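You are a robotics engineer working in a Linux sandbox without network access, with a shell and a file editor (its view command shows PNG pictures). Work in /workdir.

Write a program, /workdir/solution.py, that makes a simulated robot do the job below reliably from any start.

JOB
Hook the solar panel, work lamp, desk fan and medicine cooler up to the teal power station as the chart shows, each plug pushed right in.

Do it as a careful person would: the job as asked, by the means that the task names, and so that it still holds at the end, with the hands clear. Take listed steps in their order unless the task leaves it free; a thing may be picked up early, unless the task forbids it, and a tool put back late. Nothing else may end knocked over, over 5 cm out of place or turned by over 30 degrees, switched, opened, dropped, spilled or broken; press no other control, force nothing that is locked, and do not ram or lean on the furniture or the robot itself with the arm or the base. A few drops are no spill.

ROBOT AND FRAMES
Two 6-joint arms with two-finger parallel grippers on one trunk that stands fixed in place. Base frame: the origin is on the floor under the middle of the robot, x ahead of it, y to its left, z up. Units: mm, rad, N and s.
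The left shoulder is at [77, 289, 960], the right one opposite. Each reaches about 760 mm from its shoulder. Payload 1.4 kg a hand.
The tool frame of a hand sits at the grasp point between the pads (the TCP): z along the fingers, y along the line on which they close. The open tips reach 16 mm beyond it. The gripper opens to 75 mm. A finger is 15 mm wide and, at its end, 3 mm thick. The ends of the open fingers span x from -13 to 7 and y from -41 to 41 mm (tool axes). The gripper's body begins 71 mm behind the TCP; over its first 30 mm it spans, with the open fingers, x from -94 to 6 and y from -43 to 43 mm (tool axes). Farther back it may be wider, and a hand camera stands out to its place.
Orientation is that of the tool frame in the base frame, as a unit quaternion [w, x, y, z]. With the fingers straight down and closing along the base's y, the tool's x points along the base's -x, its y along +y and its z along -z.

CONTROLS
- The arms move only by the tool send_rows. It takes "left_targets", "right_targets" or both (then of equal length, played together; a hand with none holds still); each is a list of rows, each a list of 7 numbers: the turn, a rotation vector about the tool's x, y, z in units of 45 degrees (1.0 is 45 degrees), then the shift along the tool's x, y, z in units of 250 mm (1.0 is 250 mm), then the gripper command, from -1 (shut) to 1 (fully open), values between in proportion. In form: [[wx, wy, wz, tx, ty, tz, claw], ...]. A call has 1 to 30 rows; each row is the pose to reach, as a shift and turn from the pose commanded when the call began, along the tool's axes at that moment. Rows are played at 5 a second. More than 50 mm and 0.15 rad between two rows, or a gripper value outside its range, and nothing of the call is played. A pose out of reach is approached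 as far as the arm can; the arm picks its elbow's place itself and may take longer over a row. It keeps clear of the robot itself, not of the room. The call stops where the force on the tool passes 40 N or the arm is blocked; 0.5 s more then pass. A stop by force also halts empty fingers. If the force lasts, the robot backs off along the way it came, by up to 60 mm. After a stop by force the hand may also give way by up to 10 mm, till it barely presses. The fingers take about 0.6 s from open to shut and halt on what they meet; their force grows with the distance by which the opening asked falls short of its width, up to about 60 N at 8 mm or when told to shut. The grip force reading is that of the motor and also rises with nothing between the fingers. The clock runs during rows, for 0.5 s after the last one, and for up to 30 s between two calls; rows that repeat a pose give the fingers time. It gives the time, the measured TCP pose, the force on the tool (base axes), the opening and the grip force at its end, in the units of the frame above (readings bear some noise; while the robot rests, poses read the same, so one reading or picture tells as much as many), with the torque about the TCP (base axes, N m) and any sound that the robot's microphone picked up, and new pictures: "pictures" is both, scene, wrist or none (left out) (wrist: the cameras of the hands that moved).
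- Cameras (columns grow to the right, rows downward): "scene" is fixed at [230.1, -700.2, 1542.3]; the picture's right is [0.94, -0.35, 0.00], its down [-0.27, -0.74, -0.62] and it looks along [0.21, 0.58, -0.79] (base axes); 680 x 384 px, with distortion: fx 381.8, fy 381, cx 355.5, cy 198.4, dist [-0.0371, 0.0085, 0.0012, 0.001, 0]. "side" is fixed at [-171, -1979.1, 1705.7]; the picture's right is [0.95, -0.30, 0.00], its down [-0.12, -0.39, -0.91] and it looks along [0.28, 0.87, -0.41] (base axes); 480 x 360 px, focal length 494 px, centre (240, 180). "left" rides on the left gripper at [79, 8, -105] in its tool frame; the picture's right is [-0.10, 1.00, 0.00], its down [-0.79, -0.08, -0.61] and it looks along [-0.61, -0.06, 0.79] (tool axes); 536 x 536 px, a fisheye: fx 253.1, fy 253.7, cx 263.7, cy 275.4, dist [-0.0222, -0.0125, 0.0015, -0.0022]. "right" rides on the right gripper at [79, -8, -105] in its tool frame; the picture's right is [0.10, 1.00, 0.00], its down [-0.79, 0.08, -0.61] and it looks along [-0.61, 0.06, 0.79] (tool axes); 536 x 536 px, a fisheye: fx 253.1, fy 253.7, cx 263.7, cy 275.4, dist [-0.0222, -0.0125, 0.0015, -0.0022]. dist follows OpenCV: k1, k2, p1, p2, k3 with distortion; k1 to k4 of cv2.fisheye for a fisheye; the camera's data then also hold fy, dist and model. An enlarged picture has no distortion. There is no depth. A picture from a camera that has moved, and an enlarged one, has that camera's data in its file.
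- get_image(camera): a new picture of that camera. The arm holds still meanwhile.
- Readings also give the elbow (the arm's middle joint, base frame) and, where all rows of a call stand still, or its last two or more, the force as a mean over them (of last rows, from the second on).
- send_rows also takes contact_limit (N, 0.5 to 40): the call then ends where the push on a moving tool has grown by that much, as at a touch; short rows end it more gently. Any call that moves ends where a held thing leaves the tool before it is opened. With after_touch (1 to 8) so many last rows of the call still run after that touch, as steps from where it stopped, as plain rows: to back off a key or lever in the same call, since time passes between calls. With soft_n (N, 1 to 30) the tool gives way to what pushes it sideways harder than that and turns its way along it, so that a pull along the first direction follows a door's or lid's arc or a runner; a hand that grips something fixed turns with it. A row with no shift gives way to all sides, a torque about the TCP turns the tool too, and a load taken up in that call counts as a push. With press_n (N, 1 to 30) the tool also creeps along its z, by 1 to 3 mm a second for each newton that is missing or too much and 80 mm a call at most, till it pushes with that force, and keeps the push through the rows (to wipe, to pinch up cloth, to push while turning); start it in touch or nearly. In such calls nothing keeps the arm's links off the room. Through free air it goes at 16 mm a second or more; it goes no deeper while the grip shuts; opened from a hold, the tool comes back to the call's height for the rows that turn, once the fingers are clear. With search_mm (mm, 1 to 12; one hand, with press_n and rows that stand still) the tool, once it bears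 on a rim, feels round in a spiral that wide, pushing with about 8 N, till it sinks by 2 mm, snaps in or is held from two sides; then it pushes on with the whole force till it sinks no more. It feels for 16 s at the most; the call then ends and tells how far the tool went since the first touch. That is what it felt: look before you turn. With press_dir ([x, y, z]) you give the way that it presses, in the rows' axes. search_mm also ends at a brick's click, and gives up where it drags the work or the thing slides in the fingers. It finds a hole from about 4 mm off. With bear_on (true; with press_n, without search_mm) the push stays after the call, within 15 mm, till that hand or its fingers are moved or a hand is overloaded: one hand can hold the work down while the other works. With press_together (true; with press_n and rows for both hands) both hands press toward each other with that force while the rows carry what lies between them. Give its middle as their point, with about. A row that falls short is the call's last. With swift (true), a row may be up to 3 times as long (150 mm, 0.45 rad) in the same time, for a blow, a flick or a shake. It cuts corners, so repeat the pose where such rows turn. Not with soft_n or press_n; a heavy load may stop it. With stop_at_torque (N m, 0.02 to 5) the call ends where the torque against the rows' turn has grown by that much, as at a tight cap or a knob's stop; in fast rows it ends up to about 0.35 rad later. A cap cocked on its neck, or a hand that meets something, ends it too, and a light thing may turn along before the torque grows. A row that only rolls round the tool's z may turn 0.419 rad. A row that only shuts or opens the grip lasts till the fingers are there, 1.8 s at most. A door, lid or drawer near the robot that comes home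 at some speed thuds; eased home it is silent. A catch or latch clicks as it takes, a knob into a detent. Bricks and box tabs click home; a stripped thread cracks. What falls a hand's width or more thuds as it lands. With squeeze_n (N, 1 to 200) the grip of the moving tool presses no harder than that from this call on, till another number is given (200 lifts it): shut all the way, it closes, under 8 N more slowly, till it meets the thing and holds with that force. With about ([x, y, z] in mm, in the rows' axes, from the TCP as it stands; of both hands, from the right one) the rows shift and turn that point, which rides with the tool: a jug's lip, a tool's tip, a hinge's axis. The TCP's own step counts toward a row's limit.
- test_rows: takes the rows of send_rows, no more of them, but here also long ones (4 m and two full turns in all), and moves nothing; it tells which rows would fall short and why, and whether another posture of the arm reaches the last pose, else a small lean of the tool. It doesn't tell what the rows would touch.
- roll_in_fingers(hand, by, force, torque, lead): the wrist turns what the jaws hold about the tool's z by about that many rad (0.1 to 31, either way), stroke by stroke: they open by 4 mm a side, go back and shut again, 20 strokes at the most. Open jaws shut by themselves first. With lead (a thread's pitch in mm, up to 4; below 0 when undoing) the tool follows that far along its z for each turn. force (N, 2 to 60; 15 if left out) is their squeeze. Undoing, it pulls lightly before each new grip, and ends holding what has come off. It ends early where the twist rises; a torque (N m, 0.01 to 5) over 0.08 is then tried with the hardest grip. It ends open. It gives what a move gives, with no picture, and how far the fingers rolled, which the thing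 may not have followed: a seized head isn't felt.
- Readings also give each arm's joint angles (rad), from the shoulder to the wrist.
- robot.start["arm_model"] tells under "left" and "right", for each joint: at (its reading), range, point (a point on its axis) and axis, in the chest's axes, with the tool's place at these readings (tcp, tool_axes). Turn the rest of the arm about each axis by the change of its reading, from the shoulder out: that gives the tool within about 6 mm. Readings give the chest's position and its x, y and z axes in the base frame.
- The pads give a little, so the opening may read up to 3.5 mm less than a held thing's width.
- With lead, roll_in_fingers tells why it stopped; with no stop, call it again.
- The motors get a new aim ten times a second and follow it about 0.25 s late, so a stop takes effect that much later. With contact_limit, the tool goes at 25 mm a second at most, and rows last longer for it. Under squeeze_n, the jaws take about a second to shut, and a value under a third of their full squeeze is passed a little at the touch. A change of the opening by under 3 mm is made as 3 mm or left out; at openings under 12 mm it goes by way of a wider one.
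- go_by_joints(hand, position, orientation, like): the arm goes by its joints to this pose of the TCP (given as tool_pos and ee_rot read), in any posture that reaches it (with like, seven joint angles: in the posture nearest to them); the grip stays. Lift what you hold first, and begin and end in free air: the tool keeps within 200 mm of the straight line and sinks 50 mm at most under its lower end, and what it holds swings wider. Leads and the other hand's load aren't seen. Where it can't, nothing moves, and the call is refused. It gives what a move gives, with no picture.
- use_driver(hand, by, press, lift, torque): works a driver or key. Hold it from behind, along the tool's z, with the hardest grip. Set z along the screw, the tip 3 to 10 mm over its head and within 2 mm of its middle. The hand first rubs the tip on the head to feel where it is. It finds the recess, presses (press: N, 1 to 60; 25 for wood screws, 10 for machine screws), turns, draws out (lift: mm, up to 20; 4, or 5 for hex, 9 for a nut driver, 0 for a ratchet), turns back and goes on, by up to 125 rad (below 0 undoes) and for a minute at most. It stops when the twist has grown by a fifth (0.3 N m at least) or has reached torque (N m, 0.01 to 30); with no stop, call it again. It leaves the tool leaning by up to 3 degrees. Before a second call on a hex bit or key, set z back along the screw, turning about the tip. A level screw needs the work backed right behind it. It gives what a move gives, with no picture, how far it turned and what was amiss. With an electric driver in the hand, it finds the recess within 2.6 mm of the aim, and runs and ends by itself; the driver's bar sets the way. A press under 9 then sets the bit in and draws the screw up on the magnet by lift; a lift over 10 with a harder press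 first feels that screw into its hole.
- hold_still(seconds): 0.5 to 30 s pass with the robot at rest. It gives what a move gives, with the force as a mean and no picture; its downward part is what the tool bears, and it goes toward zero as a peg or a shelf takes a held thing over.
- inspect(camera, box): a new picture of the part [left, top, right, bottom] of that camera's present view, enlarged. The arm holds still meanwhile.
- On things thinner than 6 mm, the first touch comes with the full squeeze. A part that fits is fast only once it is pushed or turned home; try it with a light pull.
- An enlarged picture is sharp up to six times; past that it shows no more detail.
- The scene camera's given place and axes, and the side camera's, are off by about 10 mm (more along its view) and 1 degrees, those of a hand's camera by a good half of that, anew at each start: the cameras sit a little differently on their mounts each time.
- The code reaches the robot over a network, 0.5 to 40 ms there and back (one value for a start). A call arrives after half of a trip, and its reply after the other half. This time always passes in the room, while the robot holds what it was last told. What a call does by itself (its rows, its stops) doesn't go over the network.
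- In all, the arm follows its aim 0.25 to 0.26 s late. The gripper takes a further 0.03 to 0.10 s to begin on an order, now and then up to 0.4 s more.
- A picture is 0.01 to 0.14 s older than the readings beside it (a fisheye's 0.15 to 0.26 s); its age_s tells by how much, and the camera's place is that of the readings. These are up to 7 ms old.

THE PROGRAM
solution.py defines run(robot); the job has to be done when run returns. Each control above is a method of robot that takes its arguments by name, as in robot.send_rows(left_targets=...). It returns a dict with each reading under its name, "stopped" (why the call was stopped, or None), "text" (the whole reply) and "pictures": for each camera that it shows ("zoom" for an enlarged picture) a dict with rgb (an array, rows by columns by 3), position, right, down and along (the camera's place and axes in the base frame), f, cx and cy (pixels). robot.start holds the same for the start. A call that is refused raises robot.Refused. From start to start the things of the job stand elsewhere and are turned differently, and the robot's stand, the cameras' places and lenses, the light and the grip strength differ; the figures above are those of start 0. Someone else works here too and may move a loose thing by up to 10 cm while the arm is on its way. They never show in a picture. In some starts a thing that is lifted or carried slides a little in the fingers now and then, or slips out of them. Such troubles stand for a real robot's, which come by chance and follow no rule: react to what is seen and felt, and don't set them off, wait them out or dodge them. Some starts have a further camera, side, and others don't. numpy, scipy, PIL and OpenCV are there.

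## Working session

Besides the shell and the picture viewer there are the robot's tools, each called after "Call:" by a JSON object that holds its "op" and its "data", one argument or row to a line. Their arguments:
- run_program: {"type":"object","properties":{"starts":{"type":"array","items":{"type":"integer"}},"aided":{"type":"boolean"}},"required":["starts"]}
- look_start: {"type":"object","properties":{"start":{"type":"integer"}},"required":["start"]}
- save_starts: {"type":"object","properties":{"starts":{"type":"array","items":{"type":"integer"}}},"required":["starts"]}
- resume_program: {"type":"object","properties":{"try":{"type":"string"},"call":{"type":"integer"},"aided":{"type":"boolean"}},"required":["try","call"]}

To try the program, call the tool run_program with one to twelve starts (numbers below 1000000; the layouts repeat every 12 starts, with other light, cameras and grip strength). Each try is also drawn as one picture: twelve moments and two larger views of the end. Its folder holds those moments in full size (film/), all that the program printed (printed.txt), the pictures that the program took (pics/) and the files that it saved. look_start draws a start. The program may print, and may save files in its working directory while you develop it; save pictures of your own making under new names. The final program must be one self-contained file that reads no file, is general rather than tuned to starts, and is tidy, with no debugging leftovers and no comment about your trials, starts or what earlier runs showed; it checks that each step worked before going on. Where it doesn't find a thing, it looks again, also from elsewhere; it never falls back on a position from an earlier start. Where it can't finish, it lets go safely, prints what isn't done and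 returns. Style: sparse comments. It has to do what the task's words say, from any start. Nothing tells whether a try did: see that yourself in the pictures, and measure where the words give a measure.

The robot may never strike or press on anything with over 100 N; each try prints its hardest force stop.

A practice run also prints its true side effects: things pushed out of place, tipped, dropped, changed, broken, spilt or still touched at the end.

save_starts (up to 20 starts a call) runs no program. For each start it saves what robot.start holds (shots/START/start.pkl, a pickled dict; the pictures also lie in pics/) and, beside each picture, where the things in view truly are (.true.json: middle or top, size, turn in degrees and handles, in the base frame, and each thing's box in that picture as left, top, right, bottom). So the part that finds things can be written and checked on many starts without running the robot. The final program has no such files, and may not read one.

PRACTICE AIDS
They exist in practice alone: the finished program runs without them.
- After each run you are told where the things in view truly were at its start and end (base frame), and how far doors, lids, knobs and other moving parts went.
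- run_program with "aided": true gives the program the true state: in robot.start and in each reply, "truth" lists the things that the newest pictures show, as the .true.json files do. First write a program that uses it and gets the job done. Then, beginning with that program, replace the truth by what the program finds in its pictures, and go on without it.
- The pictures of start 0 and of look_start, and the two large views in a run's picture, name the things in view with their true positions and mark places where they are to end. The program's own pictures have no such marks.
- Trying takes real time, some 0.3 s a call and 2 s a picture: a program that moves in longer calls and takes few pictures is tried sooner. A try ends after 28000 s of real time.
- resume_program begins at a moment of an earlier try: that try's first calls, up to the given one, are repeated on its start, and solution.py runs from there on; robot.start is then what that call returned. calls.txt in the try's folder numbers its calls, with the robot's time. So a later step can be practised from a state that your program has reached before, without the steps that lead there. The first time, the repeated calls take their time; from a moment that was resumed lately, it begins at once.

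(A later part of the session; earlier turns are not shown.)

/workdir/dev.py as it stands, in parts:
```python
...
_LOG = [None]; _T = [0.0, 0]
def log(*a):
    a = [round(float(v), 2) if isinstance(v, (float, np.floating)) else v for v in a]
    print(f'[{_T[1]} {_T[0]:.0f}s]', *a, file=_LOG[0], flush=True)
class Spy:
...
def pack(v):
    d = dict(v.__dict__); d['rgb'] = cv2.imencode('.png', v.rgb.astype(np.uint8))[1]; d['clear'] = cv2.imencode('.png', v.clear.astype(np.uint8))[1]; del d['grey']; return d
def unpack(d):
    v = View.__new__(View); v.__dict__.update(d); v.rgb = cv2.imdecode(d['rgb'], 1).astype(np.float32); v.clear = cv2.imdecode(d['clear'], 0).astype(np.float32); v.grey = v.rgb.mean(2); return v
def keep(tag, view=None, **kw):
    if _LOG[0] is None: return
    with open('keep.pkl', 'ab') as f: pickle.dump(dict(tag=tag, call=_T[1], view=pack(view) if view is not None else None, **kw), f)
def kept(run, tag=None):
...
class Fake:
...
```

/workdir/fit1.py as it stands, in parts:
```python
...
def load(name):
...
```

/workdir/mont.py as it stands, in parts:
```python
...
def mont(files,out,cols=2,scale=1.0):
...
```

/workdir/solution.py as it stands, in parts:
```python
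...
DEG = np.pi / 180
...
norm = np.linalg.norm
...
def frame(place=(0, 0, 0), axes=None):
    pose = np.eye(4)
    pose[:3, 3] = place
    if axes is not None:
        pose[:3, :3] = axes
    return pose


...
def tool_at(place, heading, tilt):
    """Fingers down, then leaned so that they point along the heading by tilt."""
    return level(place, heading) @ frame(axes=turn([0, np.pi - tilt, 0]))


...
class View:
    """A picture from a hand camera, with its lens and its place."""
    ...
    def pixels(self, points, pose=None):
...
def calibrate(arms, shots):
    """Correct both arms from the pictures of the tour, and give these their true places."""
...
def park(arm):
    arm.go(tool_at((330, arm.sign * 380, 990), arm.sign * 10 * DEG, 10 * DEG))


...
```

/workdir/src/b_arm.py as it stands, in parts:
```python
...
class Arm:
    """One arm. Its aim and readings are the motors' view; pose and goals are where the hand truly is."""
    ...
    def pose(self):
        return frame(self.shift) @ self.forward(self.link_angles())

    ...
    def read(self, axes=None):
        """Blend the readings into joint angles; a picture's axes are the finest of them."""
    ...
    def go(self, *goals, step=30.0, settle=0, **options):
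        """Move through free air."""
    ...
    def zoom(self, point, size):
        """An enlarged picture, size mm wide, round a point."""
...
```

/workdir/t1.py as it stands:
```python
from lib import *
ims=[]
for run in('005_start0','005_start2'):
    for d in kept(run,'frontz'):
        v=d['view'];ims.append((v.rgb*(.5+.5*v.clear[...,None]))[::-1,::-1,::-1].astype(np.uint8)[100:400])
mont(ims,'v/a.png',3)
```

```bash
cd /workdir && cat src/b_arm.py && cat src/c_calib.py
```

```text
# ---------------------------------------------------------------- arms

JOINTS = [0, 1, 3, 4, 5, 6]
LINK_KG = [1.3, 0.9, 0.46, 0.35, 0.8]
SAG = np.array([0.03, 0.03, 0.03, 0.28, 0.33, 0.3]) * DEG  # per N m
BACKLASH = 0.15 * DEG
STIFFNESS = np.array([80, 80, 80, 10, 10, 10.0])  # N m per rad
STICTION = np.array([4, 11, 9, 8, 7, 6]) / 1000  # rad of command that a joint ignores
OPEN = 75.0


class Arm:
    """One arm. Its aim and readings are the motors' view; pose and goals are where the hand truly is."""

    def __init__(self, robot, side):
        self.robot, self.side = robot, side
        self.sign = 1 if side == "left" else -1
        start = robot.start
        model = start["arm_model"][side]
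        chest = np.array(start["chest position"], float)
        self.home = np.array(model["at"])[JOINTS]
        self.limits = np.array(model["range"])[JOINTS]
        self.pivots = np.array(model["point"])[JOINTS] + chest
        self.axes = unit(np.array(model["axis"])[JOINTS])
        self.home_pose = frame(model["tcp"] + chest, Rotation.from_matrix(np.array(model["tool_axes"]).T).as_matrix())
        self.stated_mount = inv(self.home_pose) @ stated_pose(start["pictures"][side])
        self.mount = self.stated_mount.copy()
        self.offsets = np.zeros(6)
        self.shift = np.zeros(3)
        self.joints = self.home.copy()
        self.base_link = self.home[0]
        self.aim = self.home_pose.copy()
        self.opening = OPEN
        self.reply = start

    def chain(self, joints):
        """The tool's pose, and a point on and the direction of each joint's axis."""
        axes, place = np.eye(3), np.zeros(3)
        pivots, ways = [], []
        for pivot, axis, angle in zip(self.pivots, self.axes, joints - self.home):
            pivots.append(axes @ pivot + place)
            ways.append(axes @ axis)
            axes = axes @ turn(axis * angle)
            place = pivots[-1] - axes @ pivot
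        return frame(place, axes) @ self.home_pose, np.array(pivots), np.array(ways)

    def forward(self, joints):
        return self.chain(joints)[0]

    def jacobian(self, joints, point):
        _, pivots, ways = self.chain(joints)
        return np.vstack([np.cross(ways, point - pivots).T, ways.T])

    def solve(self, goal, joints=None):
        if joints is None:
            out = goal[:2, 3] - self.pivots[0, :2]
            bearing = np.arctan2(out[1], out[0])
            joints = np.array([-self.sign * bearing, 0.6, 1.6, 0.6, 1.57, -self.sign * (bearing - heading_of(goal))])
        weight = np.r_[1, 1, 1, 200, 200, 200]
        for _ in range(30):
            pose, pivots, ways = self.chain(joints)
            miss = gap_between(goal, pose) * weight
            if norm(miss) < 0.005:
                break
            slopes = np.vstack([np.cross(ways, pose[:3, 3] - pivots).T, 200 * ways.T])
            step = np.linalg.solve(slopes.T @ slopes + 10 * np.eye(6), slopes.T @ miss)
            joints = joints + step * min(1, 0.4 / (np.abs(step).max() + 1e-12))
        return joints

    def room(self, goal):
        """How far (rad) the joints are from their ends at this pose; below 0 it is out of reach."""
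        goal = frame(-self.shift) @ goal
        joints = self.solve(goal)
        if norm(self.forward(joints)[:3, 3] - goal[:3, 3]) > 0.5:
            return -1.0
        joints = joints - self.offsets
        return min(np.min(joints - self.limits[:, 0]), np.min(self.limits[:, 1] - joints), joints[2] - 0.45)

    def droop(self, joints):
        """How far the links lie from the motors' readings."""
        pose, pivots, ways = self.chain(joints + self.offsets)
        centres = np.vstack([(pivots[1:4] + pivots[2:5]) / 2, pivots[5], carry(pose, [-44, 0, -110])])
        weights = np.outer(LINK_KG, [0, 0, -9.81e-3])
        torque = np.array([0] + [np.cross(centres[i - 1:] - pivots[i], weights[i - 1:]).sum(0) @ ways[i]
                                 for i in range(1, 6)])
        return self.offsets + SAG * torque + BACKLASH * np.tanh(torque / 0.1)

    def link_angles(self):
        angles = self.joints + self.droop(self.joints)
        angles[0] += self.base_link - self.joints[0]
        return angles

    def motor_angles(self, goal):
        links = self.solve(frame(-self.shift) @ goal)
        return links - self.droop(links - self.offsets)

    @property
    def pose(self):
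        return frame(self.shift) @ self.forward(self.link_angles())

    @property
    def gap(self):
        return self.reply[self.side + "_finger_gap"]

    @property
    def force(self):
        return np.array(self.reply.get(self.side + "_mean force", self.reply[self.side + "_ft_force"]))

    def read(self, axes=None):
        """Blend the readings into joint angles; a picture's axes are the finest of them."""
        angles = np.array(self.reply[self.side + "_joint angles"])[JOINTS]
        noise = np.r_[[0.1] * 3, [1e-3 if axes is None else 3e-4] * 3]
        if axes is None:
            axes = Rotation.from_quat(np.roll(self.reply[self.side + "_ee_rot"], -1)).as_matrix()
        pose = frame(self.reply[self.side + "_tool_pos"], axes)
        slopes = self.jacobian(angles, pose[:3, 3]) / noise[:, None]
        miss = gap_between(pose, self.forward(angles)) / noise
        self.joints = angles + np.linalg.solve(slopes.T @ slopes + np.eye(6) / 6e-4 ** 2, slopes.T @ miss)
        self.base_link = np.clip(self.base_link, self.joints[0] - BACKLASH, self.joints[0] + BACKLASH)

    def play(self, aims, **options):
        """Send the motors through these poses. Returns why the arm was stopped, or None."""
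        while aims:
            batch, aims = aims[:30], aims[30:]
            steps = [inv(self.aim) @ aim for aim in batch]
            claw = 2 * self.opening / OPEN - 1
            rows = [np.r_[turn_of(s) / (45 * DEG), s[:3, 3] / 250, claw].tolist() for s in steps]
            self.reply = self.robot.send_rows(**{self.side + "_targets": rows}, **options)
            self.read()
            if self.reply["stopped"]:
                self.aim = self.forward(self.joints)
                return self.reply["stopped"]
            self.aim = batch[-1]
        return None

    def wait(self, rows):
        return self.play([self.aim] * rows)

    def go(self, *goals, step=30.0, settle=0, **options):
        """Move through free air."""
        for attempt in range(3):
            aims = [self.aim]
            for goal in goals:
                aims += between(aims[-1], self.forward(self.motor_angles(goal)), step / (1 + attempt))
            stop = self.play(aims[1:] + aims[-1:] * settle, **options)
            if not stop:
                return
            here = self.pose[:3, 3]
            ends = [goal[:3, 3] for goal in goals]
            detours = [norm(here - a) + norm(here - b) - norm(a - b) for a, b in zip([aims[0][:3, 3]] + ends, ends)]
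            goals = goals[int(np.argmin(detours)):]
        raise Trouble(f"the {self.side} arm was {stop}")

    def view_of(self, picture):
        self.read(stated_pose(picture)[:3, :3] @ self.stated_mount[:3, :3].T)
        view = View(picture, self.pose @ self.mount)
        view.links = self.link_angles()
        self.hide_hand(view, self.gap)
        return view

    def look(self):
        return self.view_of(self.robot.get_image(camera=self.side)["pictures"][self.side])

    def zoom(self, point, size):
        """An enlarged picture, size mm wide, round a point."""
        lens = View(self.robot.start["pictures"][self.side], self.pose @ self.mount)
        last = min(lens.grey.shape) - 1
        half = np.clip(lens.focal[0] * size / 2 / norm(point - lens.pose[:3, 3]), 20, 150)
        middle = np.clip(lens.pixels(point), half, last - half)
        box = [int(round(v)) for v in np.r_[middle - half, middle + half]]
        return self.view_of(self.robot.inspect(camera=self.side, box=box)["pictures"]["zoom"])

    def hide_hand(self, view, gap):
        view.clear[:] = 1
        if view.bend is not None:
            view.clear[:] = 0
            cv2.circle(view.clear, tuple(int(v) for v in view.centre), int(0.487 * len(view.clear)), 1, -1)
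        tip = [(8, 0, 16), (8, 3.5, 16), (-9, 0, 16), (-9, 3.5, 16), (9, 7, -15), (9, 0, -15), (-28, 0, -15)]
        root = [(9, 7, -14), (9, 0, -14), (-28, 0, -14), (9, 24, -50), (9, 24, -68), (9, 0, -68), (-60, 0, -54)]
        parts = [(np.array(p) + [0, gap / 2, 0]) * [1, side, 1] for p in (tip, root) for side in (1, -1)]
        parts.append([(x, y, z) for y in np.linspace(-60, 60, 7) for x, z in ((10, -62), (10, -96), (-94, -55))])
        parts.append([(-20, y, z) for y in (-34, 34) for z in (-90, -170)])
        for part in parts:
            outline = np.clip(view.pixels(part, self.mount), -9000, 9000).astype(np.int32)
            cv2.fillConvexPoly(view.clear, cv2.convexHull(outline), 0)


def between(first, last, step):
    """Poses from first (left out) to last; the heading never swings round the back."""
    headings = heading_of(first), heading_of(last)
    leans = [turn([0, 0, -h]) @ pose[:3, :3] for h, pose in zip(headings, (first, last))]
    swing, lean, shift = headings[1] - headings[0], turn_of(leans[1] @ leans[0].T), last[:3, 3] - first[:3, 3]
    count = int(np.ceil(max(norm(shift), 280 * np.hypot(swing, norm(lean)), 1e-3) / step))
    return [level(first[:3, 3] + shift * s, headings[0] + swing * s) @ frame(axes=turn(lean * s) @ leans[0])
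            for s in np.arange(1, count + 1) / count]


# ---------------------------------------------------------------- self-calibration

MAT_Z = 742.0  # the calibration ties the frame to the mat at this height
CORD_Z = MAT_Z + 2.5
# The left hand's round of looks (x, y, z, heading, tilt); the right hand's is its mirror image.
TOUR = [(345, 10, 940, -5, 0), (345, 180, 930, 0, -5), (345, 340, 930, 0, 0), (370, 360, 860, -20, 35),
        (380, 230, 850, 0, 38), (375, 100, 850, 15, 35), (365, -20, 860, -25, 32), (330, 40, 850, -75, 25),
        (330, 240, 840, -65, 25), (340, 260, 835, -5, 12), (340, 330, 850, 55, 25), (400, 260, 1010, 10, 15)]
FINGER_OUTLINE = np.array([[7.6, 60.25, -54.2], [7.4, 43.8, -15], [6.55, 39.5, 13.1], [5.1, 37.5, 14.1],
                           [-7.9, 37.5, 13.8], [-38.2, 37.5, -31.9]])
RAIL_FINGER_ROOT = [7.7, 57.05, -47.75]
MOUNT_SPREAD = np.r_[[9.0] * 3, [0.6 * DEG] * 3]


def skew(v):
    out = np.zeros(v.shape + (3,))
    out[..., 2, 1], out[..., 0, 2], out[..., 1, 0] = v[..., 0], v[..., 1], v[..., 2]
    return out - np.swapaxes(out, -1, -2)


def fit_fingers(arm, views):
    """Place the camera on the hand by the fingers, the only sharp thing in the mean of many pictures."""
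    points, ways = [], []
    for side, outline in ((-arm.sign, FINGER_OUTLINE), (arm.sign, np.vstack([RAIL_FINGER_ROOT, FINGER_OUTLINE[1:]]))):
        for a, b, count, trim in zip(outline, outline[1:], (20, 12, 3, 4, 14), (0.06, 0.1, 0.35, 0.3, 0.08)):
            points.append((a + (b - a) * np.linspace(trim, 1 - trim, count)[:, None]) * [1, side, 1])
            ways.append(np.tile(unit(b - a) * [side, 1, side], (count, 1)))
    points, ways = np.vstack(points), np.vstack(ways)
    lens, mean = views[0], np.mean([view.grey for view in views], 0)

    def outline_at(step):
        mount = arm.stated_mount @ nudge(step)
        pixels = lens.pixels(points, mount)
        return pixels, normals_of(pixels, lens.pixels(points + ways, mount))

    def contrast(step):
        pixels, normals = outline_at(step)
        return np.tanh((lookup(soft, pixels - 2.5 * normals) - lookup(soft, pixels + 2.5 * normals)) / 25).sum()

    soft, sharp = blur(mean, 1.5), blur(mean, 0.7)
    grid = np.mgrid[-20:21:2, -20:21:2, -33:34:3].reshape(3, -1).T
    step = max((np.r_[shift, 0.0, 0, 0] for shift in grid), key=contrast)
    for reach in (5, 3, 2):
        pixels, normals = outline_at(step)
        offsets, strength = find_edges(sharp, pixels, normals, reach, -1)
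        edges, trust = pixels + normals * offsets[:, None], np.clip(strength / 10, 0, 1) / 0.6
        fit = least_squares(lambda x: np.r_[((outline_at(x)[0] - edges) * normals).sum(1) * trust, x / MOUNT_SPREAD],
                            step, loss="soft_l1", x_scale=MOUNT_SPREAD)
        step = fit.x
    if np.mean((np.abs(offsets) < 1) & (strength > 4)) < 0.5:
        raise Trouble(f"the {arm.side} fingers were not found in their camera")
    arm.mount = arm.stated_mount @ nudge(step)
    return fit.jac.T @ fit.jac


def match_features(views):
    """All features' rays and picture numbers, and the pairs of features that look alike."""
    sift = cv2.SIFT_create(contrastThreshold=0.012, enable_precise_upscale=True)
    rays, codes = [], []
    for view in views:
        mask = cv2.erode(view.clear, np.ones((11, 11))).astype(np.uint8)
        keys, code = sift.detectAndCompute(view.grey.astype(np.uint8), mask)
        small = np.array([key.size < 12 for key in keys])
        rays.append(view.rays(np.array([key.pt for key in keys])[small]))
        codes.append(np.sqrt(code / code.sum(1, keepdims=True))[small])
    first = np.cumsum([0] + [len(r) for r in rays])
    pairs = []
    for i in range(len(views)):
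        for j in range(i):
            likeness = codes[i] @ codes[j].T
            best = likeness.argmax(1)
            second, top = np.partition(likeness, -2, axis=1)[:, -2:].T
            sure = np.nonzero((1 - top < 0.55 * (1 - second)) & (likeness.argmax(0)[best] == np.arange(len(best))))[0]
            pairs.append(np.c_[sure + first[i], best[sure] + first[j]])
    return np.vstack(rays), np.repeat(np.arange(len(views)), np.diff(first)), np.vstack(pairs)


def intersect(origins, ways, owner):
    """For each owner, the point nearest to its rays."""
    across = np.eye(3) - ways[:, :, None] * ways[:, None, :]
    left, right = np.zeros((owner.max() + 1, 3, 3)), np.zeros((owner.max() + 1, 3))
    np.add.at(left, owner, across + 2e-4 * np.eye(3))
    np.add.at(right, owner, np.einsum("nij,nj->ni", across, origins) + 2e-4 * (origins + 400 * ways))
    return np.linalg.solve(left, right[..., None])[..., 0]


class Bundle:
    """Finds the joint offsets and camera mounts under which the pictures agree with each other."""

    def __init__(self, arms, shots, mount_information):
        self.arms, self.shots = arms, shots
        self.x = np.zeros(30 + 6 * len(shots))  # per arm: joints, mount, shift; per picture: the joints' play
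        blocks = []
        for arm, information in zip(arms, mount_information):
            at_tool = np.c_[arm.jacobian(arm.home, arm.home_pose[:3, 3])[:3], np.zeros((3, 6)), np.eye(3)] / 6
            own = sparse.block_diag([np.eye(6) / (3 * DEG) ** 2, information, np.eye(3) / 40 ** 2]).toarray()
            blocks.append(own + at_tool.T @ at_tool)
        play = np.diag(1 / (np.array([0.08, 0.03, 0.03, 0.07, 0.07, 0.1]) * DEG) ** 2)
        self.prior = sparse.block_diag(blocks + [play] * len(shots)).toarray()

    def cameras(self):
        """Each picture's pose, and how these change with the unknowns."""
        poses, slopes = [], np.zeros((6 * len(self.shots), len(self.x)))
        for i, (arm, view) in enumerate(self.shots):
            a, s, rows = 15 * self.arms.index(arm), 30 + 6 * i, slopes[6 * i:6 * i + 6]
            links = view.links + self.x[a:a + 6] + self.x[s:s + 6]
            pose = arm.forward(links) @ arm.mount @ nudge(self.x[a + 6:a + 12])
            rows[:, a:a + 6] = rows[:, s:s + 6] = arm.jacobian(links, pose[:3, 3])
            rows[:3, a + 6:a + 9] = rows[3:, a + 9:a + 12] = pose[:3, :3]
            rows[:3, a + 12:a + 15] = np.eye(3)
            poses.append(frame(self.x[a + 12:a + 15]) @ pose)
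        return np.array(poses), slopes

    def adjust(self, rays, shot, track, scales):
        """Robust Gauss-Newton steps with the points eliminated. Returns each ray's miss in rad."""
        points, count, rows = None, track.max() + 1, np.arange(len(rays) + 1)
        for scale in scales:
            poses, slopes = self.cameras()
            origins, ways = poses[shot, :3, 3], np.einsum("nij,nj->ni", poses[shot, :3, :3], rays)
            if points is None:
                points = intersect(origins, ways, track)
            distance = np.maximum(norm(points[track] - origins, axis=1), 20)
            toward = unit(points[track] - origins)
            misses = norm(toward - ways, axis=1)
            weight = (1 / np.hypot(scale, misses))[:, None, None]
            by_point = (np.eye(3) - toward[:, :, None] * toward[:, None, :]) / distance[:, None, None] * weight
            by_pose = np.concatenate([-by_point, skew(ways) * weight], 2)
            residual = ((toward - ways) * weight[:, 0]).ravel()
            blocks = np.zeros((count, 3, 3))
            np.add.at(blocks, track, by_point.transpose(0, 2, 1) @ by_point)
            blocks += np.eye(3) * (1e-5 * np.trace(blocks, axis1=1, axis2=2) + 1e-9)[:, None, None]
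            spread = sparse.bsr_matrix((inv(blocks), np.arange(count), np.arange(count + 1)))
            a = sparse.bsr_matrix((by_pose, shot, rows), shape=(3 * len(rays), 6 * len(poses)))
            b = sparse.bsr_matrix((by_point, track, rows), shape=(3 * len(rays), 3 * count))
            mixed, pull = (a.T @ b).tocsr(), b.T @ residual
            normal = slopes.T @ (a.T @ a - mixed @ spread @ mixed.T).toarray() @ slopes + self.prior
            step = -np.linalg.solve(normal, slopes.T @ (a.T @ residual - mixed @ (spread @ pull)) + self.prior @ self.x)
            self.x += step
            moves = -(spread @ (pull + mixed.T @ (slopes @ step))).reshape(-1, 3)
            points += unit(moves) * np.minimum(norm(moves, axis=1, keepdims=True), 100)
        return misses


def height_of_leads(views):
    """The height at which the pictures from above lie on each other best."""
    def agreement(z):
        grid = np.mgrid[280:470:1.5, -500:400:1.5, z:z + 1].transpose(1, 2, 3, 0)[:, :, 0]
        layers = []
        for view in views:
            pixels = view.pixels(grid)
            grey = np.log(lookup(view.rgb, pixels).max(2) + 10)
            steep = unit(view.pose[:3, 3] - grid)[..., 2] > 0.65
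            layers.append((blur(grey, 1) - blur(grey, 3)) * view.shows(pixels) * steep)
        return np.sum(np.sum(layers, 0) ** 2) - np.sum(np.square(layers))

    views = [view for view in views if view.pose[2, 2] < -0.7]
    z = CORD_Z
    for step, count in ((4.0, 5), (1.5, 2)):
        heights = z + step * np.arange(-count, count + 1)
        scores = [agreement(height) for height in heights]
        k = int(np.argmax(scores[1:-1]))
        curve = np.polyfit(heights[k:k + 3] - z, scores[k:k + 3], 2)
        z -= curve[1] / curve[0] / 2
    return z


def calibrate(arms, shots):
    """Correct both arms from the pictures of the tour, and give these their true places."""
    information = [fit_fingers(arm, [view for owner, view in shots if owner is arm]) for arm in arms]
    for arm, view in shots:
        arm.hide_hand(view, OPEN)
    rays, shot, pairs = match_features([view for _, view in shots])
    bundle = Bundle(arms, shots, information)
    used = pairs.ravel()
    misses = bundle.adjust(rays[used], shot[used], np.arange(len(used)) // 2, np.geomspace(0.04, 0.001, 14))
    pairs = pairs[misses.reshape(-1, 2).max(1) < 0.002]
    links = sparse.coo_matrix((np.ones(len(pairs)), pairs.T), shape=(len(rays),) * 2)
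    used = np.unique(pairs)
    track = np.unique(connected_components(links, directed=False)[1][used], return_inverse=True)[1]
    misses = bundle.adjust(rays[used], shot[used], track, np.geomspace(0.003, 0.001, 7))
    if np.sum(misses < 0.002) < 30 * len(shots):
        raise Trouble("the hand cameras' pictures do not agree")
    for (_, view), pose in zip(shots, bundle.cameras()[0]):
        view.pose = pose
    rise = frame([0, 0, CORD_Z - height_of_leads([view for _, view in shots])])
    for _, view in shots:
        view.pose = rise @ view.pose
    for arm, found in zip(arms, bundle.x[:30].reshape(2, 15)):
        arm.offsets, arm.mount, arm.shift = found[:6], arm.mount @ nudge(found[6:12]), carry(rise, found[12:])
    log('calib', len(pairs), np.median(misses) * 253, rise[2, 3], [(a.offsets / DEG, a.mount[:3, 3], a.shift) for a in arms])


def park(arm):
    arm.go(tool_at((330, arm.sign * 380, 990), arm.sign * 10 * DEG, 10 * DEG))


def tour(arm):
    shots = []
    for x, y, z, heading, tilt in TOUR:
        arm.go(tool_at((x, arm.sign * y, z), arm.sign * heading * DEG, tilt * DEG), settle=3)
        shots.append((arm, arm.look()))
    park(arm)
    return shots
```

```bash
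cd /workdir && cat dev.py lib.py mont.py && ls runs shots/0 shots/0/pics start0/pics && tail -40 solution.py
```

```text
import pickle, time, os, traceback
np.set_printoptions(precision=2, suppress=True, linewidth=250)
_LOG = [None]; _T = [0.0, 0]
def log(*a):
    a = [round(float(v), 2) if isinstance(v, (float, np.floating)) else v for v in a]
    print(f'[{_T[1]} {_T[0]:.0f}s]', *a, file=_LOG[0], flush=True)
class Spy:
    def __init__(s, robot):
        s._r = robot; s.start = robot.start; s.Refused = robot.Refused; _LOG[0] = open('log.txt', 'w'); s.truth = robot.start.get('truth')
    def __getattr__(s, name):
        if name.startswith('_'): raise AttributeError(name)
        def f(**kw):
            r = getattr(s._r, name)(**kw); _T[1] += 1; _T[0] = r.get('time_s', _T[0])
            if r.get('truth'): s.truth = r['truth']
            odd = [l for l in r['text'].split('\n') if not l.startswith(('left_', 'right_', 'time_s', 'chest', 'left joints', 'right joints', 'stops so')) and 'times; it has' not in l and l.strip()]
            if odd and name != 'get_image': log('REPLY', name, odd)
            return r
        return f
def pack(v):
    d = dict(v.__dict__); d['rgb'] = cv2.imencode('.png', v.rgb.astype(np.uint8))[1]; d['clear'] = cv2.imencode('.png', v.clear.astype(np.uint8))[1]; del d['grey']; return d
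def unpack(d):
    v = View.__new__(View); v.__dict__.update(d); v.rgb = cv2.imdecode(d['rgb'], 1).astype(np.float32); v.clear = cv2.imdecode(d['clear'], 0).astype(np.float32); v.grey = v.rgb.mean(2); return v
def keep(tag, view=None, **kw):
    if _LOG[0] is None: return
    with open('keep.pkl', 'ab') as f: pickle.dump(dict(tag=tag, call=_T[1], view=pack(view) if view is not None else None, **kw), f)
def kept(run, tag=None):
    out = []
    with open(f'/workdir/runs/{run}/keep.pkl', 'rb') as f:
        while True:
            try: d = pickle.load(f)
            except EOFError: return out
            if tag is None or d['tag'] == tag:
                if d['view'] is not None: d['view'] = unpack(d['view'])
                out.append(d)
class Fake:
    def __init__(s, start): s.start = start
import glob
for _f in sorted(glob.glob('/workdir/src/*.py'))+['/workdir/dev.py']: exec(compile(open(_f).read(),_f,'exec'))
from mont import mont
import cv2,numpy as np,sys
def mont(files,out,cols=2,scale=1.0):
    ims=[cv2.imread(f) if isinstance(f,str) else f for f in files]
    ims=[cv2.resize(i,None,fx=scale,fy=scale,interpolation=cv2.INTER_AREA if scale<1 else cv2.INTER_CUBIC) for i in ims]
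    h=max(i.shape[0] for i in ims);w=max(i.shape[1] for i in ims)
    rows=(len(ims)+cols-1)//cols
    M=np.zeros((rows*h,cols*w,3),np.uint8)
    for k,i in enumerate(ims):
        M[k//cols*h:k//cols*h+i.shape[0],k%cols*w:k%cols*w+i.shape[1]]=i
    cv2.imwrite(out,M)
if __name__=='__main__':
    mont(sys.argv[4:],sys.argv[1],int(sys.argv[2]),float(sys.argv[3]))
runs:
002_start0
003_start0
003_start1
003_start2
004_start0
005_start0
005_start1
005_start2

shots/0:
pics
start.pkl

shots/0/pics:
000_left.json
000_left.png
000_left.true.json
000_right.json
000_right.png
000_right.true.json
000_scene.json
000_scene.png
000_scene.true.json
000_side.json
000_side.png
000_side.true.json

start0/pics:
000_left.json
000_left.png
000_right.json
000_right.png
000_scene.json
000_scene.png
000_side.json
000_side.png
        s._r = robot; s.start = robot.start; s.Refused = robot.Refused; _LOG[0] = open('log.txt', 'w'); s.truth = robot.start.get('truth')
    def __getattr__(s, name):
        if name.startswith('_'): raise AttributeError(name)
        def f(**kw):
            r = getattr(s._r, name)(**kw); _T[1] += 1; _T[0] = r.get('time_s', _T[0])
            if r.get('truth'): s.truth = r['truth']
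            odd = [l for l in r['text'].split('\n') if not l.startswith(('left_', 'right_', 'time_s', 'chest', 'left joints', 'right joints', 'stops so')) and 'times; it has' not in l and l.strip()]
            if odd and name != 'get_image': log('REPLY', name, odd)
            return r
        return f
def pack(v):
    d = dict(v.__dict__); d['rgb'] = cv2.imencode('.png', v.rgb.astype(np.uint8))[1]; d['clear'] = cv2.imencode('.png', v.clear.astype(np.uint8))[1]; del d['grey']; return d
def unpack(d):
    v = View.__new__(View); v.__dict__.update(d); v.rgb = cv2.imdecode(d['rgb'], 1).astype(np.float32); v.clear = cv2.imdecode(d['clear'], 0).astype(np.float32); v.grey = v.rgb.mean(2); return v
def keep(tag, view=None, **kw):
    if _LOG[0] is None: return
    with open('keep.pkl', 'ab') as f: pickle.dump(dict(tag=tag, call=_T[1], view=pack(view) if view is not None else None, **kw), f)
def kept(run, tag=None):
    out = []
    with open(f'/workdir/runs/{run}/keep.pkl', 'rb') as f:
        while True:
            try: d = pickle.load(f)
            except EOFError: return out
            if tag is None or d['tag'] == tag:
                if d['view'] is not None: d['view'] = unpack(d['view'])
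                out.append(d)
class Fake:
    def __init__(s, start): s.start = start
def run(robot):
    robot=Spy(robot);arms=[Arm(robot,s) for s in('left','right')];keep('start',start=robot.start)
    park(arms[1]);shots=tour(arms[0])+tour(arms[1])
    for a,v in shots: keep('tour',v,side=a.side)
    t=time.time();calibrate(arms,shots);log('time',time.time()-t)
    for a in arms:
        for y in(330,170,10):
            a.go(tool_at((400,a.sign*y,870),0,38*DEG),settle=3);v=a.look();keep('front',v,side=a.side,truth=robot.truth)
            keep('frontz',a.zoom(np.array([520,a.sign*y,790]),300),side=a.side)
        a.wait(5);keep('conv',a.look())
        for s in(400,200,100): keep('conv',a.zoom(np.array([520,a.sign*y,800]),s))
        park(a)
```

View /workdir/start0/pics/000_scene.png

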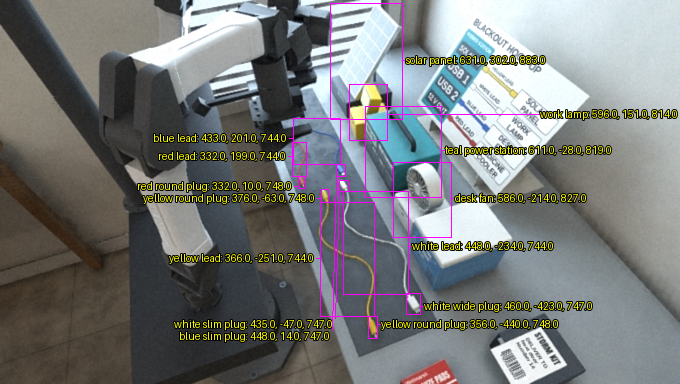

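```bash
cd /workdir && python3 -c "
import json
d=json.load(open('shots/0/pics/000_scene.true.json'))
print(type(d))
for t in (d if isinstance(d,list) else d.get('things',d)): print(t)
" && cat > t2.py <<'E'
from lib import *
ks=kept('005_start0','frontz')
mont([k['view'].rgb[::-1,::-1,::-1].astype(np.uint8) for k in ks],'v/a.png',3,0.8)
E
python3 t2.py
```

```text
<class 'dict'>
{'name': 'yellow lead', 'centre': [366.0, -251.0, 744.0], 'corners': [[357.0, -419.0, 748.0], [357.0, -419.0, 748.0], [375.0, -84.0, 748.0], [375.0, -84.0, 748.0]], 'top_z': 748.0, 'box': [320, 202, 374, 316]}
{'name': 'yellow round plug', 'centre': [376.0, -63.0, 748.0], 'size': [13.0, 13.0, 48.0], 'yaw': -3.0, 'tilt': 90, 'foot_top_z': [742.0, 755.0], 'box': [321, 189, 328, 202]}
{'name': 'yellow round plug', 'centre': [356.0, -440.0, 748.0], 'size': [13.0, 13.0, 48.0], 'yaw': 177.0, 'tilt': 90, 'foot_top_z': [742.0, 755.0], 'box': [368, 316, 377, 338]}
{'name': 'white lead', 'centre': [448.0, -234.0, 744.0], 'corners': [[458.0, -401.0, 747.0], [458.0, -401.0, 747.0], [437.0, -67.0, 747.0], [437.0, -67.0, 747.0]], 'top_z': 747.0, 'box': [343, 191, 408, 294]}
{'name': 'white slim plug', 'centre': [435.0, -47.0, 747.0], 'size': [13.0, 11.0, 44.0], 'yaw': 4.0, 'tilt': 90, 'foot_top_z': [742.0, 753.0], 'box': [339, 180, 348, 191]}
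{'name': 'white wide plug', 'centre': [460.0, -423.0, 747.0], 'size': [17.0, 11.0, 47.0], 'yaw': -176.0, 'tilt': 90, 'foot_top_z': [742.0, 753.0], 'box': [406, 293, 420, 314]}
{'name': 'blue lead', 'centre': [433.0, 201.0, 744.0], 'corners': [[446.0, 34.0, 747.0], [446.0, 34.0, 747.0], [420.0, 368.0, 747.0], [420.0, 368.0, 747.0]], 'top_z': 747.0, 'box': [293, 118, 340, 164]}
{'name': 'blue wide plug', 'centre': [418.0, 389.0, 747.0], 'size': [17.0, 11.0, 47.0], 'yaw': 5.0, 'tilt': 90, 'foot_top_z': [742.0, 753.0]}
{'name': 'blue slim plug', 'centre': [448.0, 14.0, 747.0], 'size': [13.0, 11.0, 44.0], 'yaw': -176.0, 'tilt': 90, 'foot_top_z': [742.0, 753.0], 'box': [336, 164, 345, 176]}
{'name': 'red lead', 'centre': [332.0, 199.0, 744.0], 'corners': [[332.0, 32.0, 748.0], [332.0, 32.0, 748.0], [331.0, 367.0, 748.0], [331.0, 367.0, 748.0]], 'top_z': 748.0, 'box': [292, 142, 306, 176]}
{'name': 'red round plug', 'centre': [331.0, 388.0, 748.0], 'size': [13.0, 13.0, 48.0], 'yaw': 0.0, 'tilt': 90, 'foot_top_z': [742.0, 755.0]}
{'name': 'red round plug', 'centre': [332.0, 10.0, 748.0], 'size': [13.0, 13.0, 48.0], 'yaw': -180.0, 'tilt': 90, 'foot_top_z': [742.0, 755.0], 'box': [298, 176, 305, 188]}
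{'name': 'work lamp', 'centre': [596.0, 151.0, 814.0], 'size': [86.0, 110.0, 147.0], 'yaw': -98.0, 'tilt': 0, 'foot_top_z': [740.0, 887.0], 'box': [349, 84, 387, 140]}
{'name': 'teal power station', 'centre': [611.0, -28.0, 819.0], 'size': [210.0, 130.0, 158.0], 'yaw': -91.0, 'tilt': 0, 'foot_top_z': [740.0, 898.0], 'box': [365, 106, 441, 197]}
{'name': 'solar panel', 'centre': [631.0, 302.0, 883.0], 'size': [160.0, 172.0, 285.0], 'yaw': -90.0, 'tilt': 0, 'foot_top_z': [740.0, 1025.0], 'box': [330, 3, 402, 119]}
{'name': 'desk fan', 'centre': [586.0, -214.0, 827.0], 'size': [110.0, 110.0, 174.0], 'yaw': -89.0, 'tilt': 0, 'foot_top_z': [740.0, 914.0], 'box': [393, 162, 451, 237]}
```

View /workdir/v/a.png

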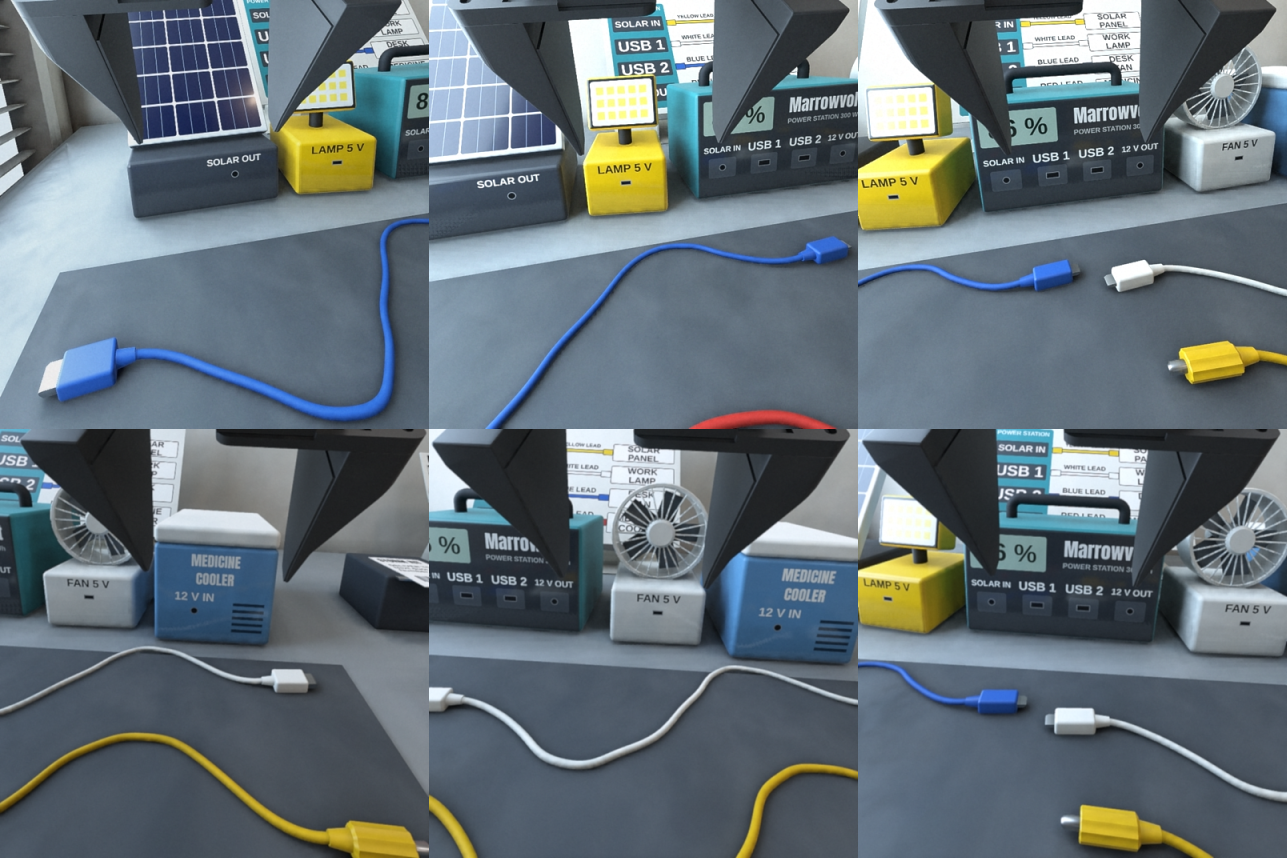

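```bash
cd /workdir && python3 -c "
import json,glob
for s in range(12):
    T={}
    for f in glob.glob(f'shots/{s}/pics/*.true.json'):
        d=json.load(open(f))
        for t in d['things']:
            T[(t['name'],tuple(t['centre']))]=t
    print(s,' | '.join(f\"{k[0].replace(' plug','').replace('teal power ','')} {int(k[1][0])},{int(k[1][1])} {int(t.get('yaw',0))+90}\" for k,t in sorted(T.items()) if 'lead' not in k[0] and any(w in k[0] for w in ('plug','station','panel','lamp','fan','cooler'))))
print(d.keys())
"
```

```text
0 blue slim 448,14 -86 | blue wide 418,389 95 | desk fan 586,-214 1 | red round 331,388 90 | red round 332,10 -90 | solar panel 631,302 0 | station 611,-28 -1 | white slim 435,-47 94 | white wide 460,-423 -86 | work lamp 596,151 -8 | yellow round 356,-440 267 | yellow round 376,-63 87
1 blue slim 424,11 -89 | blue wide 418,387 91 | desk fan 592,-212 4 | medicine cooler 598,-370 -2 | red round 350,7 269 | red round 355,385 89 | station 579,-30 0 | white slim 428,-56 89 | white wide 422,-432 269 | work lamp 613,138 0 | yellow round 349,-441 270 | yellow round 351,-63 90
2 blue slim 409,18 269 | blue wide 417,395 89 | desk fan 570,-210 0 | red round 402,-58 263 | red round 450,317 83 | solar panel 639,307 1 | station 601,-24 -6 | white slim 457,14 92 | white wide 468,-362 -88 | work lamp 621,163 0 | yellow round 337,-34 93 | yellow round 355,-412 -87
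3 blue slim 452,-47 -88 | blue wide 439,330 92 | desk fan 579,-260 1 | medicine cooler 603,-412 -6 | red round 341,-46 267 | red round 359,332 87 | station 599,-74 -5 | white slim 438,-114 92 | white wide 449,-490 -88 | work lamp 570,103 0 | yellow round 353,-473 262 | yellow round 402,-98 83
4 blue slim 347,-94 269 | blue wide 340,284 91 | desk fan 560,-202 -8 | medicine cooler 584,-356 -3 | red round 349,-8 255 | red round 405,354 82 | station 542,-14 2 | white slim 395,-65 84 | white wide 374,-438 267 | work lamp 533,157 2 | yellow round 381,-349 269 | yellow round 410,29 85
5 blue slim 424,-59 270 | blue wide 424,318 90 | desk fan 579,-262 -1 | medicine cooler 615,-415 -1 | red round 338,326 98 | red round 392,-48 -82 | station 579,-78 2 | white slim 459,-55 83 | white wide 415,-429 263 | work lamp 585,94 -4 | yellow round 352,-490 267 | yellow round 370,-112 87
6 blue slim 445,-89 -87 | blue wide 426,287 93 | desk fan 611,-307 -3 | red round 335,-91 270 | red round 338,287 90 | solar panel 605,201 6 | station 580,-125 0 | white slim 468,-163 88 | white wide 454,-540 268 | work lamp 585,45 -6 | yellow round 389,-164 91 | yellow round 394,-543 -89
7 blue slim 370,-96 -89 | blue wide 363,280 91 | desk fan 520,-310 0 | medicine cooler 580,-457 7 | red round 302,247 95 | red round 336,-130 -85 | station 550,-130 2 | white slim 410,-143 88 | white wide 395,-519 268 | work lamp 520,53 0 | yellow round 302,-546 270 | yellow round 304,-167 90
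8 blue slim 364,16 267 | blue wide 383,392 87 | desk fan 569,-222 -8 | medicine cooler 578,-374 -5 | red round 290,0 269 | red round 294,378 89 | station 527,-31 2 | white slim 398,-43 88 | white wide 387,-419 268 | work lamp 540,145 -1 | yellow round 289,-65 98 | yellow round 339,-440 -82
9 blue slim 464,-86 269 | blue wide 468,291 89 | desk fan 564,-309 1 | medicine cooler 600,-453 0 | red round 380,291 92 | red round 393,-87 -88 | station 616,-126 0 | white slim 411,-156 91 | white wide 417,-533 -89 | work lamp 607,52 -5 | yellow round 345,-158 91 | yellow round 350,-537 -89
10 blue slim 438,60 267 | blue wide 459,436 87 | desk fan 586,-154 2 | medicine cooler 611,-310 -1 | red round 355,383 94 | red round 381,5 -86 | station 588,32 4 | white slim 439,-1 93 | white wide 460,-377 -87 | work lamp 570,203 0 | yellow round 337,12 93 | yellow round 355,-366 -87
11 blue slim 362,-98 269 | blue wide 371,279 89 | desk fan 520,-310 0 | medicine cooler 556,-454 -5 | red round 327,286 90 | red round 330,-92 -90 | station 530,-125 0 | white slim 405,-144 87 | white wide 384,-520 267 | work lamp 520,53 0 | yellow round 285,-539 261 | yellow round 346,-166 81
dict_keys(['time_s', 'things'])
```

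```bash
cd /workdir && mkdir -p old cal && mv base0.py fit1.py fit2.py handfit.py kin.py prj.py sfm.py t1.py old/ 
cat >> dev.py <<'E'
import io
def checkpoint(tag, obj):
    if _LOG[0] is None: return
    class P(pickle.Pickler):
        def persistent_id(s, o):
            if isinstance(o, (Spy, Fake)): return 'robot'
            if isinstance(o, type) and o.__name__ in globals() and globals()[o.__name__] is o and o.__module__ == Spy.__module__: return o.__name__
            if isinstance(o, dict) and 'time_s' in o and 'pictures' in o: return ('reply', {k: v for k, v in o.items() if k not in ('pictures', 'truth')})
            if isinstance(o, View): return ('view', pack(o))
    b = io.BytesIO(); P(b).dump(obj)
    with open('check.pkl', 'ab') as f: pickle.dump((_T[1], tag, b.getvalue()), f)
    log('CHECKPOINT', tag)
def restore(run, call, robot):
    class U(pickle.Unpickler):
        def persistent_load(s, p):
            if isinstance(p, tuple): return p[1] if p[0] == 'reply' else unpack(p[1])
            return robot if p == 'robot' else globals()[p]
    with open(f'/workdir/runs/{run}/check.pkl', 'rb') as f:
        while True:
            c, tag, b = pickle.load(f)
            if c == call: _T[1] = call; return U(io.BytesIO(b)).load()
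def start_number(start):
    import glob
    for f in glob.glob('/workdir/cal/*.pkl'):
        d = pickle.load(open(f, 'rb'))
        if norm(np.array(d['key']) - start['pictures']['scene']['position']) < 0.01: return d
def cached_arms(robot):
    arms = [Arm(robot, s) for s in ('left', 'right')]
    for a, c in zip(arms, start_number(robot.start)['cal']): a.offsets, a.mount, a.shift = c
    return arms
def up(v): return np.ascontiguousarray(v.rgb[::-1, ::-1, ::-1].astype(np.uint8))
E
cat > build.py <<'E'
import sys, glob, re
src = '\n'.join(open(f).read().rstrip('\n') + '\n\n' for f in sorted(glob.glob('/workdir/src/*.py'))).rstrip('\n') + '\n'
if sys.argv[1] == 'final':
    src = ''.join(l for l in src.splitlines(True) if not re.match(r'\s*(log|keep|checkpoint)\(', l) and not l.rstrip().endswith('#dev'))
else:
    src += '\n' + open('/workdir/dev.py').read() + f'\nARGS={sys.argv[2:]!r}\n' + open(sys.argv[1]).read()
compile(src, 'solution.py', 'exec')
open('/workdir/solution.py', 'w').write(src)
E
python3 - <<'E'
import re
s=open('/workdir/src/b_arm.py').read()
s=s.replace('''        self.mount = self.stated_mount.copy()
''','''        self.mount = self.stated_mount.copy()
        self.lens = View(start["pictures"][side], None)
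''').replace('''        lens = View(self.robot.start["pictures"][self.side], self.pose @ self.mount)
        last = min(lens.grey.shape) - 1
        half = np.clip(lens.focal[0] * size / 2 / norm(point - lens.pose[:3, 3]), 20, 150)
        middle = np.clip(lens.pixels(point), half, last - half)
''','''        camera, last = self.pose @ self.mount, min(self.lens.grey.shape) - 1
        half = np.clip(self.lens.focal[0] * size / 2 / norm(point - camera[:3, 3]), 20, 150)
        middle = np.clip(self.lens.pixels(point, camera), half, last - half)
''')
open('/workdir/src/b_arm.py','w').write(s)
E
cat > mkcal.py <<'E'
from lib import *
import sys
for run in sys.argv[1:]:
    st=kept(run,'start')[0]['start'];R=Fake(st);arms=[Arm(R,s) for s in('left','right')];A={a.side:a for a in arms}
    shots=[(A[k['side']],k['view']) for k in kept(run,'tour')]
    calibrate(arms,shots)
    pickle.dump(dict(key=st['pictures']['scene']['position'],cal=[(a.offsets,a.mount,a.shift) for a in arms]),open(f"cal/{run.split('start')[1]}.pkl",'wb'))
E
python3 mkcal.py 005_start0 005_start1 005_start2
cat > e1.py <<'E'
def run(robot):
    robot=Spy(robot);L,R=arms=cached_arms(robot);keep('start',start=robot.start)
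    park(R)
    for a,ys in((L,((545,270),(541,158),(546,20))),(R,((546,-76),(531,-214),(515,-350)))):
        for x,y in ys:
            p=np.array([x,y,780.])
            for d,h,t in(((-60,0,45),0,42),((-60,a.sign*40,60),-a.sign*25,35),((-70,0,30),0,55)):
                a.go(tool_at(p+d,h*DEG,t*DEG),settle=4);keep('sock',a.zoom(p,130),side=a.side,p=p)
        a.go(frame([-50,0,100])@a.pose)
        if a is L:park(a)
    for p,h in(((435,-47),94),((376,-63),87),((460,-423),-86)):
        p=np.r_[p,747.]
        for t in(15,42):
            R.go(tool_at(p+[0,0,45],h*DEG,t*DEG) if t==42 else tool_at(p+[0,0,55],h*DEG,t*DEG),settle=4);keep('plug',R.zoom(p,90),p=p)
        R.go(tool_at(p+[0,0,55],0,15*DEG),settle=4);keep('plug',R.zoom(p,90),p=p)
    checkpoint('end',arms)
E
python3 build.py e1.py
```

```text
[0 0s] calib 3876 0.17 0.44 [(array([-1.36, -0.23,  0.16,  7.89, -1.11,  1.35]), array([  78.21,   17.1 , -106.22]), array([ 27.68, -10.59,  -7.1 ])), (array([ 0.36,  0.04, -0.08, -0.78, -0.62,  2.8 ]), array([  78.19,  -11.09, -107.77]), array([ -2.27, -14.81,   2.63]))]
[0 0s] calib 4258 0.16 1.88 [(array([ 0.42,  0.14, -0.17,  2.77, -0.33,  0.18]), array([  71.76,    8.35, -107.9 ]), array([11.36,  1.7 ,  0.15])), (array([-0.13,  0.33, -0.11,  2.05,  1.25, -2.71]), array([  86.76,   -4.43, -116.82]), array([4.25, 5.15, 2.39]))]
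[0 0s] calib 4451 0.16 2.18 [(array([ 0.01,  0.57, -0.13, -1.32,  0.82, -0.08]), array([  88.54,    6.38, -115.44]), array([-6.11, -1.85,  5.97])), (array([-0.14,  0.49, -0.13, -0.97, -0.96,  1.7 ]), array([  79.23,   -7.15, -103.45]), array([-3.15, -2.32,  4.16]))]
```

Call:
{"op": "run_program", "data": {
  "starts": [0]
}}

```text
start 0: the program ran to its end; ended at 88 s after 58 calls; force stops 0; side effects: pw cooler is still touched; picture: runs/006_start0/film.png
truly, at the start (base frame, mm): yellow lead middle [366.0, -251.0, 744.0]; yellow round plug middle [376.0, -63.0, 748.0], turned -3.0 degrees; yellow round plug middle [356.0, -440.0, 748.0], turned 177.0 degrees; white lead middle [448.0, -234.0, 744.0]; white slim plug middle [435.0, -47.0, 747.0], turned 4.0 degrees; white wide plug middle [460.0, -423.0, 747.0], turned -176.0 degrees; blue lead middle [433.0, 201.0, 744.0]; blue wide plug middle [418.0, 389.0, 747.0], turned 5.0 degrees; blue slim plug middle [448.0, 14.0, 747.0], turned -176.0 degrees; red lead middle [332.0, 199.0, 744.0]; red round plug middle [331.0, 388.0, 748.0], turned 0.0 degrees; red round plug middle [332.0, 10.0, 748.0], turned -180.0 degrees; work lamp middle [596.0, 151.0, 814.0], turned -98.0 degrees; teal power station middle [611.0, -28.0, 819.0], turned -91.0 degrees; solar panel middle [631.0, 302.0, 883.0], turned -90.0 degrees; desk fan middle [586.0, -214.0, 827.0], turned -89.0 degrees
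truly, at the end (base frame, mm): yellow lead middle [366.0, -251.0, 744.0]; yellow round plug middle [376.0, -63.0, 748.0], turned -3.0 degrees; yellow round plug middle [356.0, -440.0, 748.0], turned 177.0 degrees; white lead middle [448.0, -234.0, 744.0]; white slim plug middle [435.0, -47.0, 747.0], turned 4.0 degrees; white wide plug middle [460.0, -423.0, 747.0], turned -176.0 degrees; blue lead middle [433.0, 201.0, 744.0]; blue wide plug middle [418.0, 389.0, 747.0], turned 5.0 degrees; blue slim plug middle [448.0, 14.0, 747.0], turned -176.0 degrees; red lead middle [332.0, 199.0, 744.0]; red round plug middle [331.0, 388.0, 748.0], turned 0.0 degrees; red round plug middle [332.0, 10.0, 748.0], turned -180.0 degrees; gauze box middle [410.0, -585.0, 759.0], turned 3.0 degrees; medicine cooler middle [595.0, -346.0, 804.0], turned -97.0 degrees; address label middle [590.0, -620.0, 815.0], turned -90.0 degrees; penlight box middle [405.0, -665.0, 757.0], turned 1.0 degrees
```

```bash
cd /workdir && cat runs/006_start0/log.txt | cut -c1-250; cat > t2.py <<'E'
from lib import *
ks=kept('006_start0','sock')
mont([up(k['view']) for k in ks],'v/a.png',6,0.6)
ks=kept('006_start0','plug')
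mont([up(k['view']) for k in ks],'v/b.png',3,0.7)
E
python3 t2.py
```

```text
[58 88s] CHECKPOINT end
```

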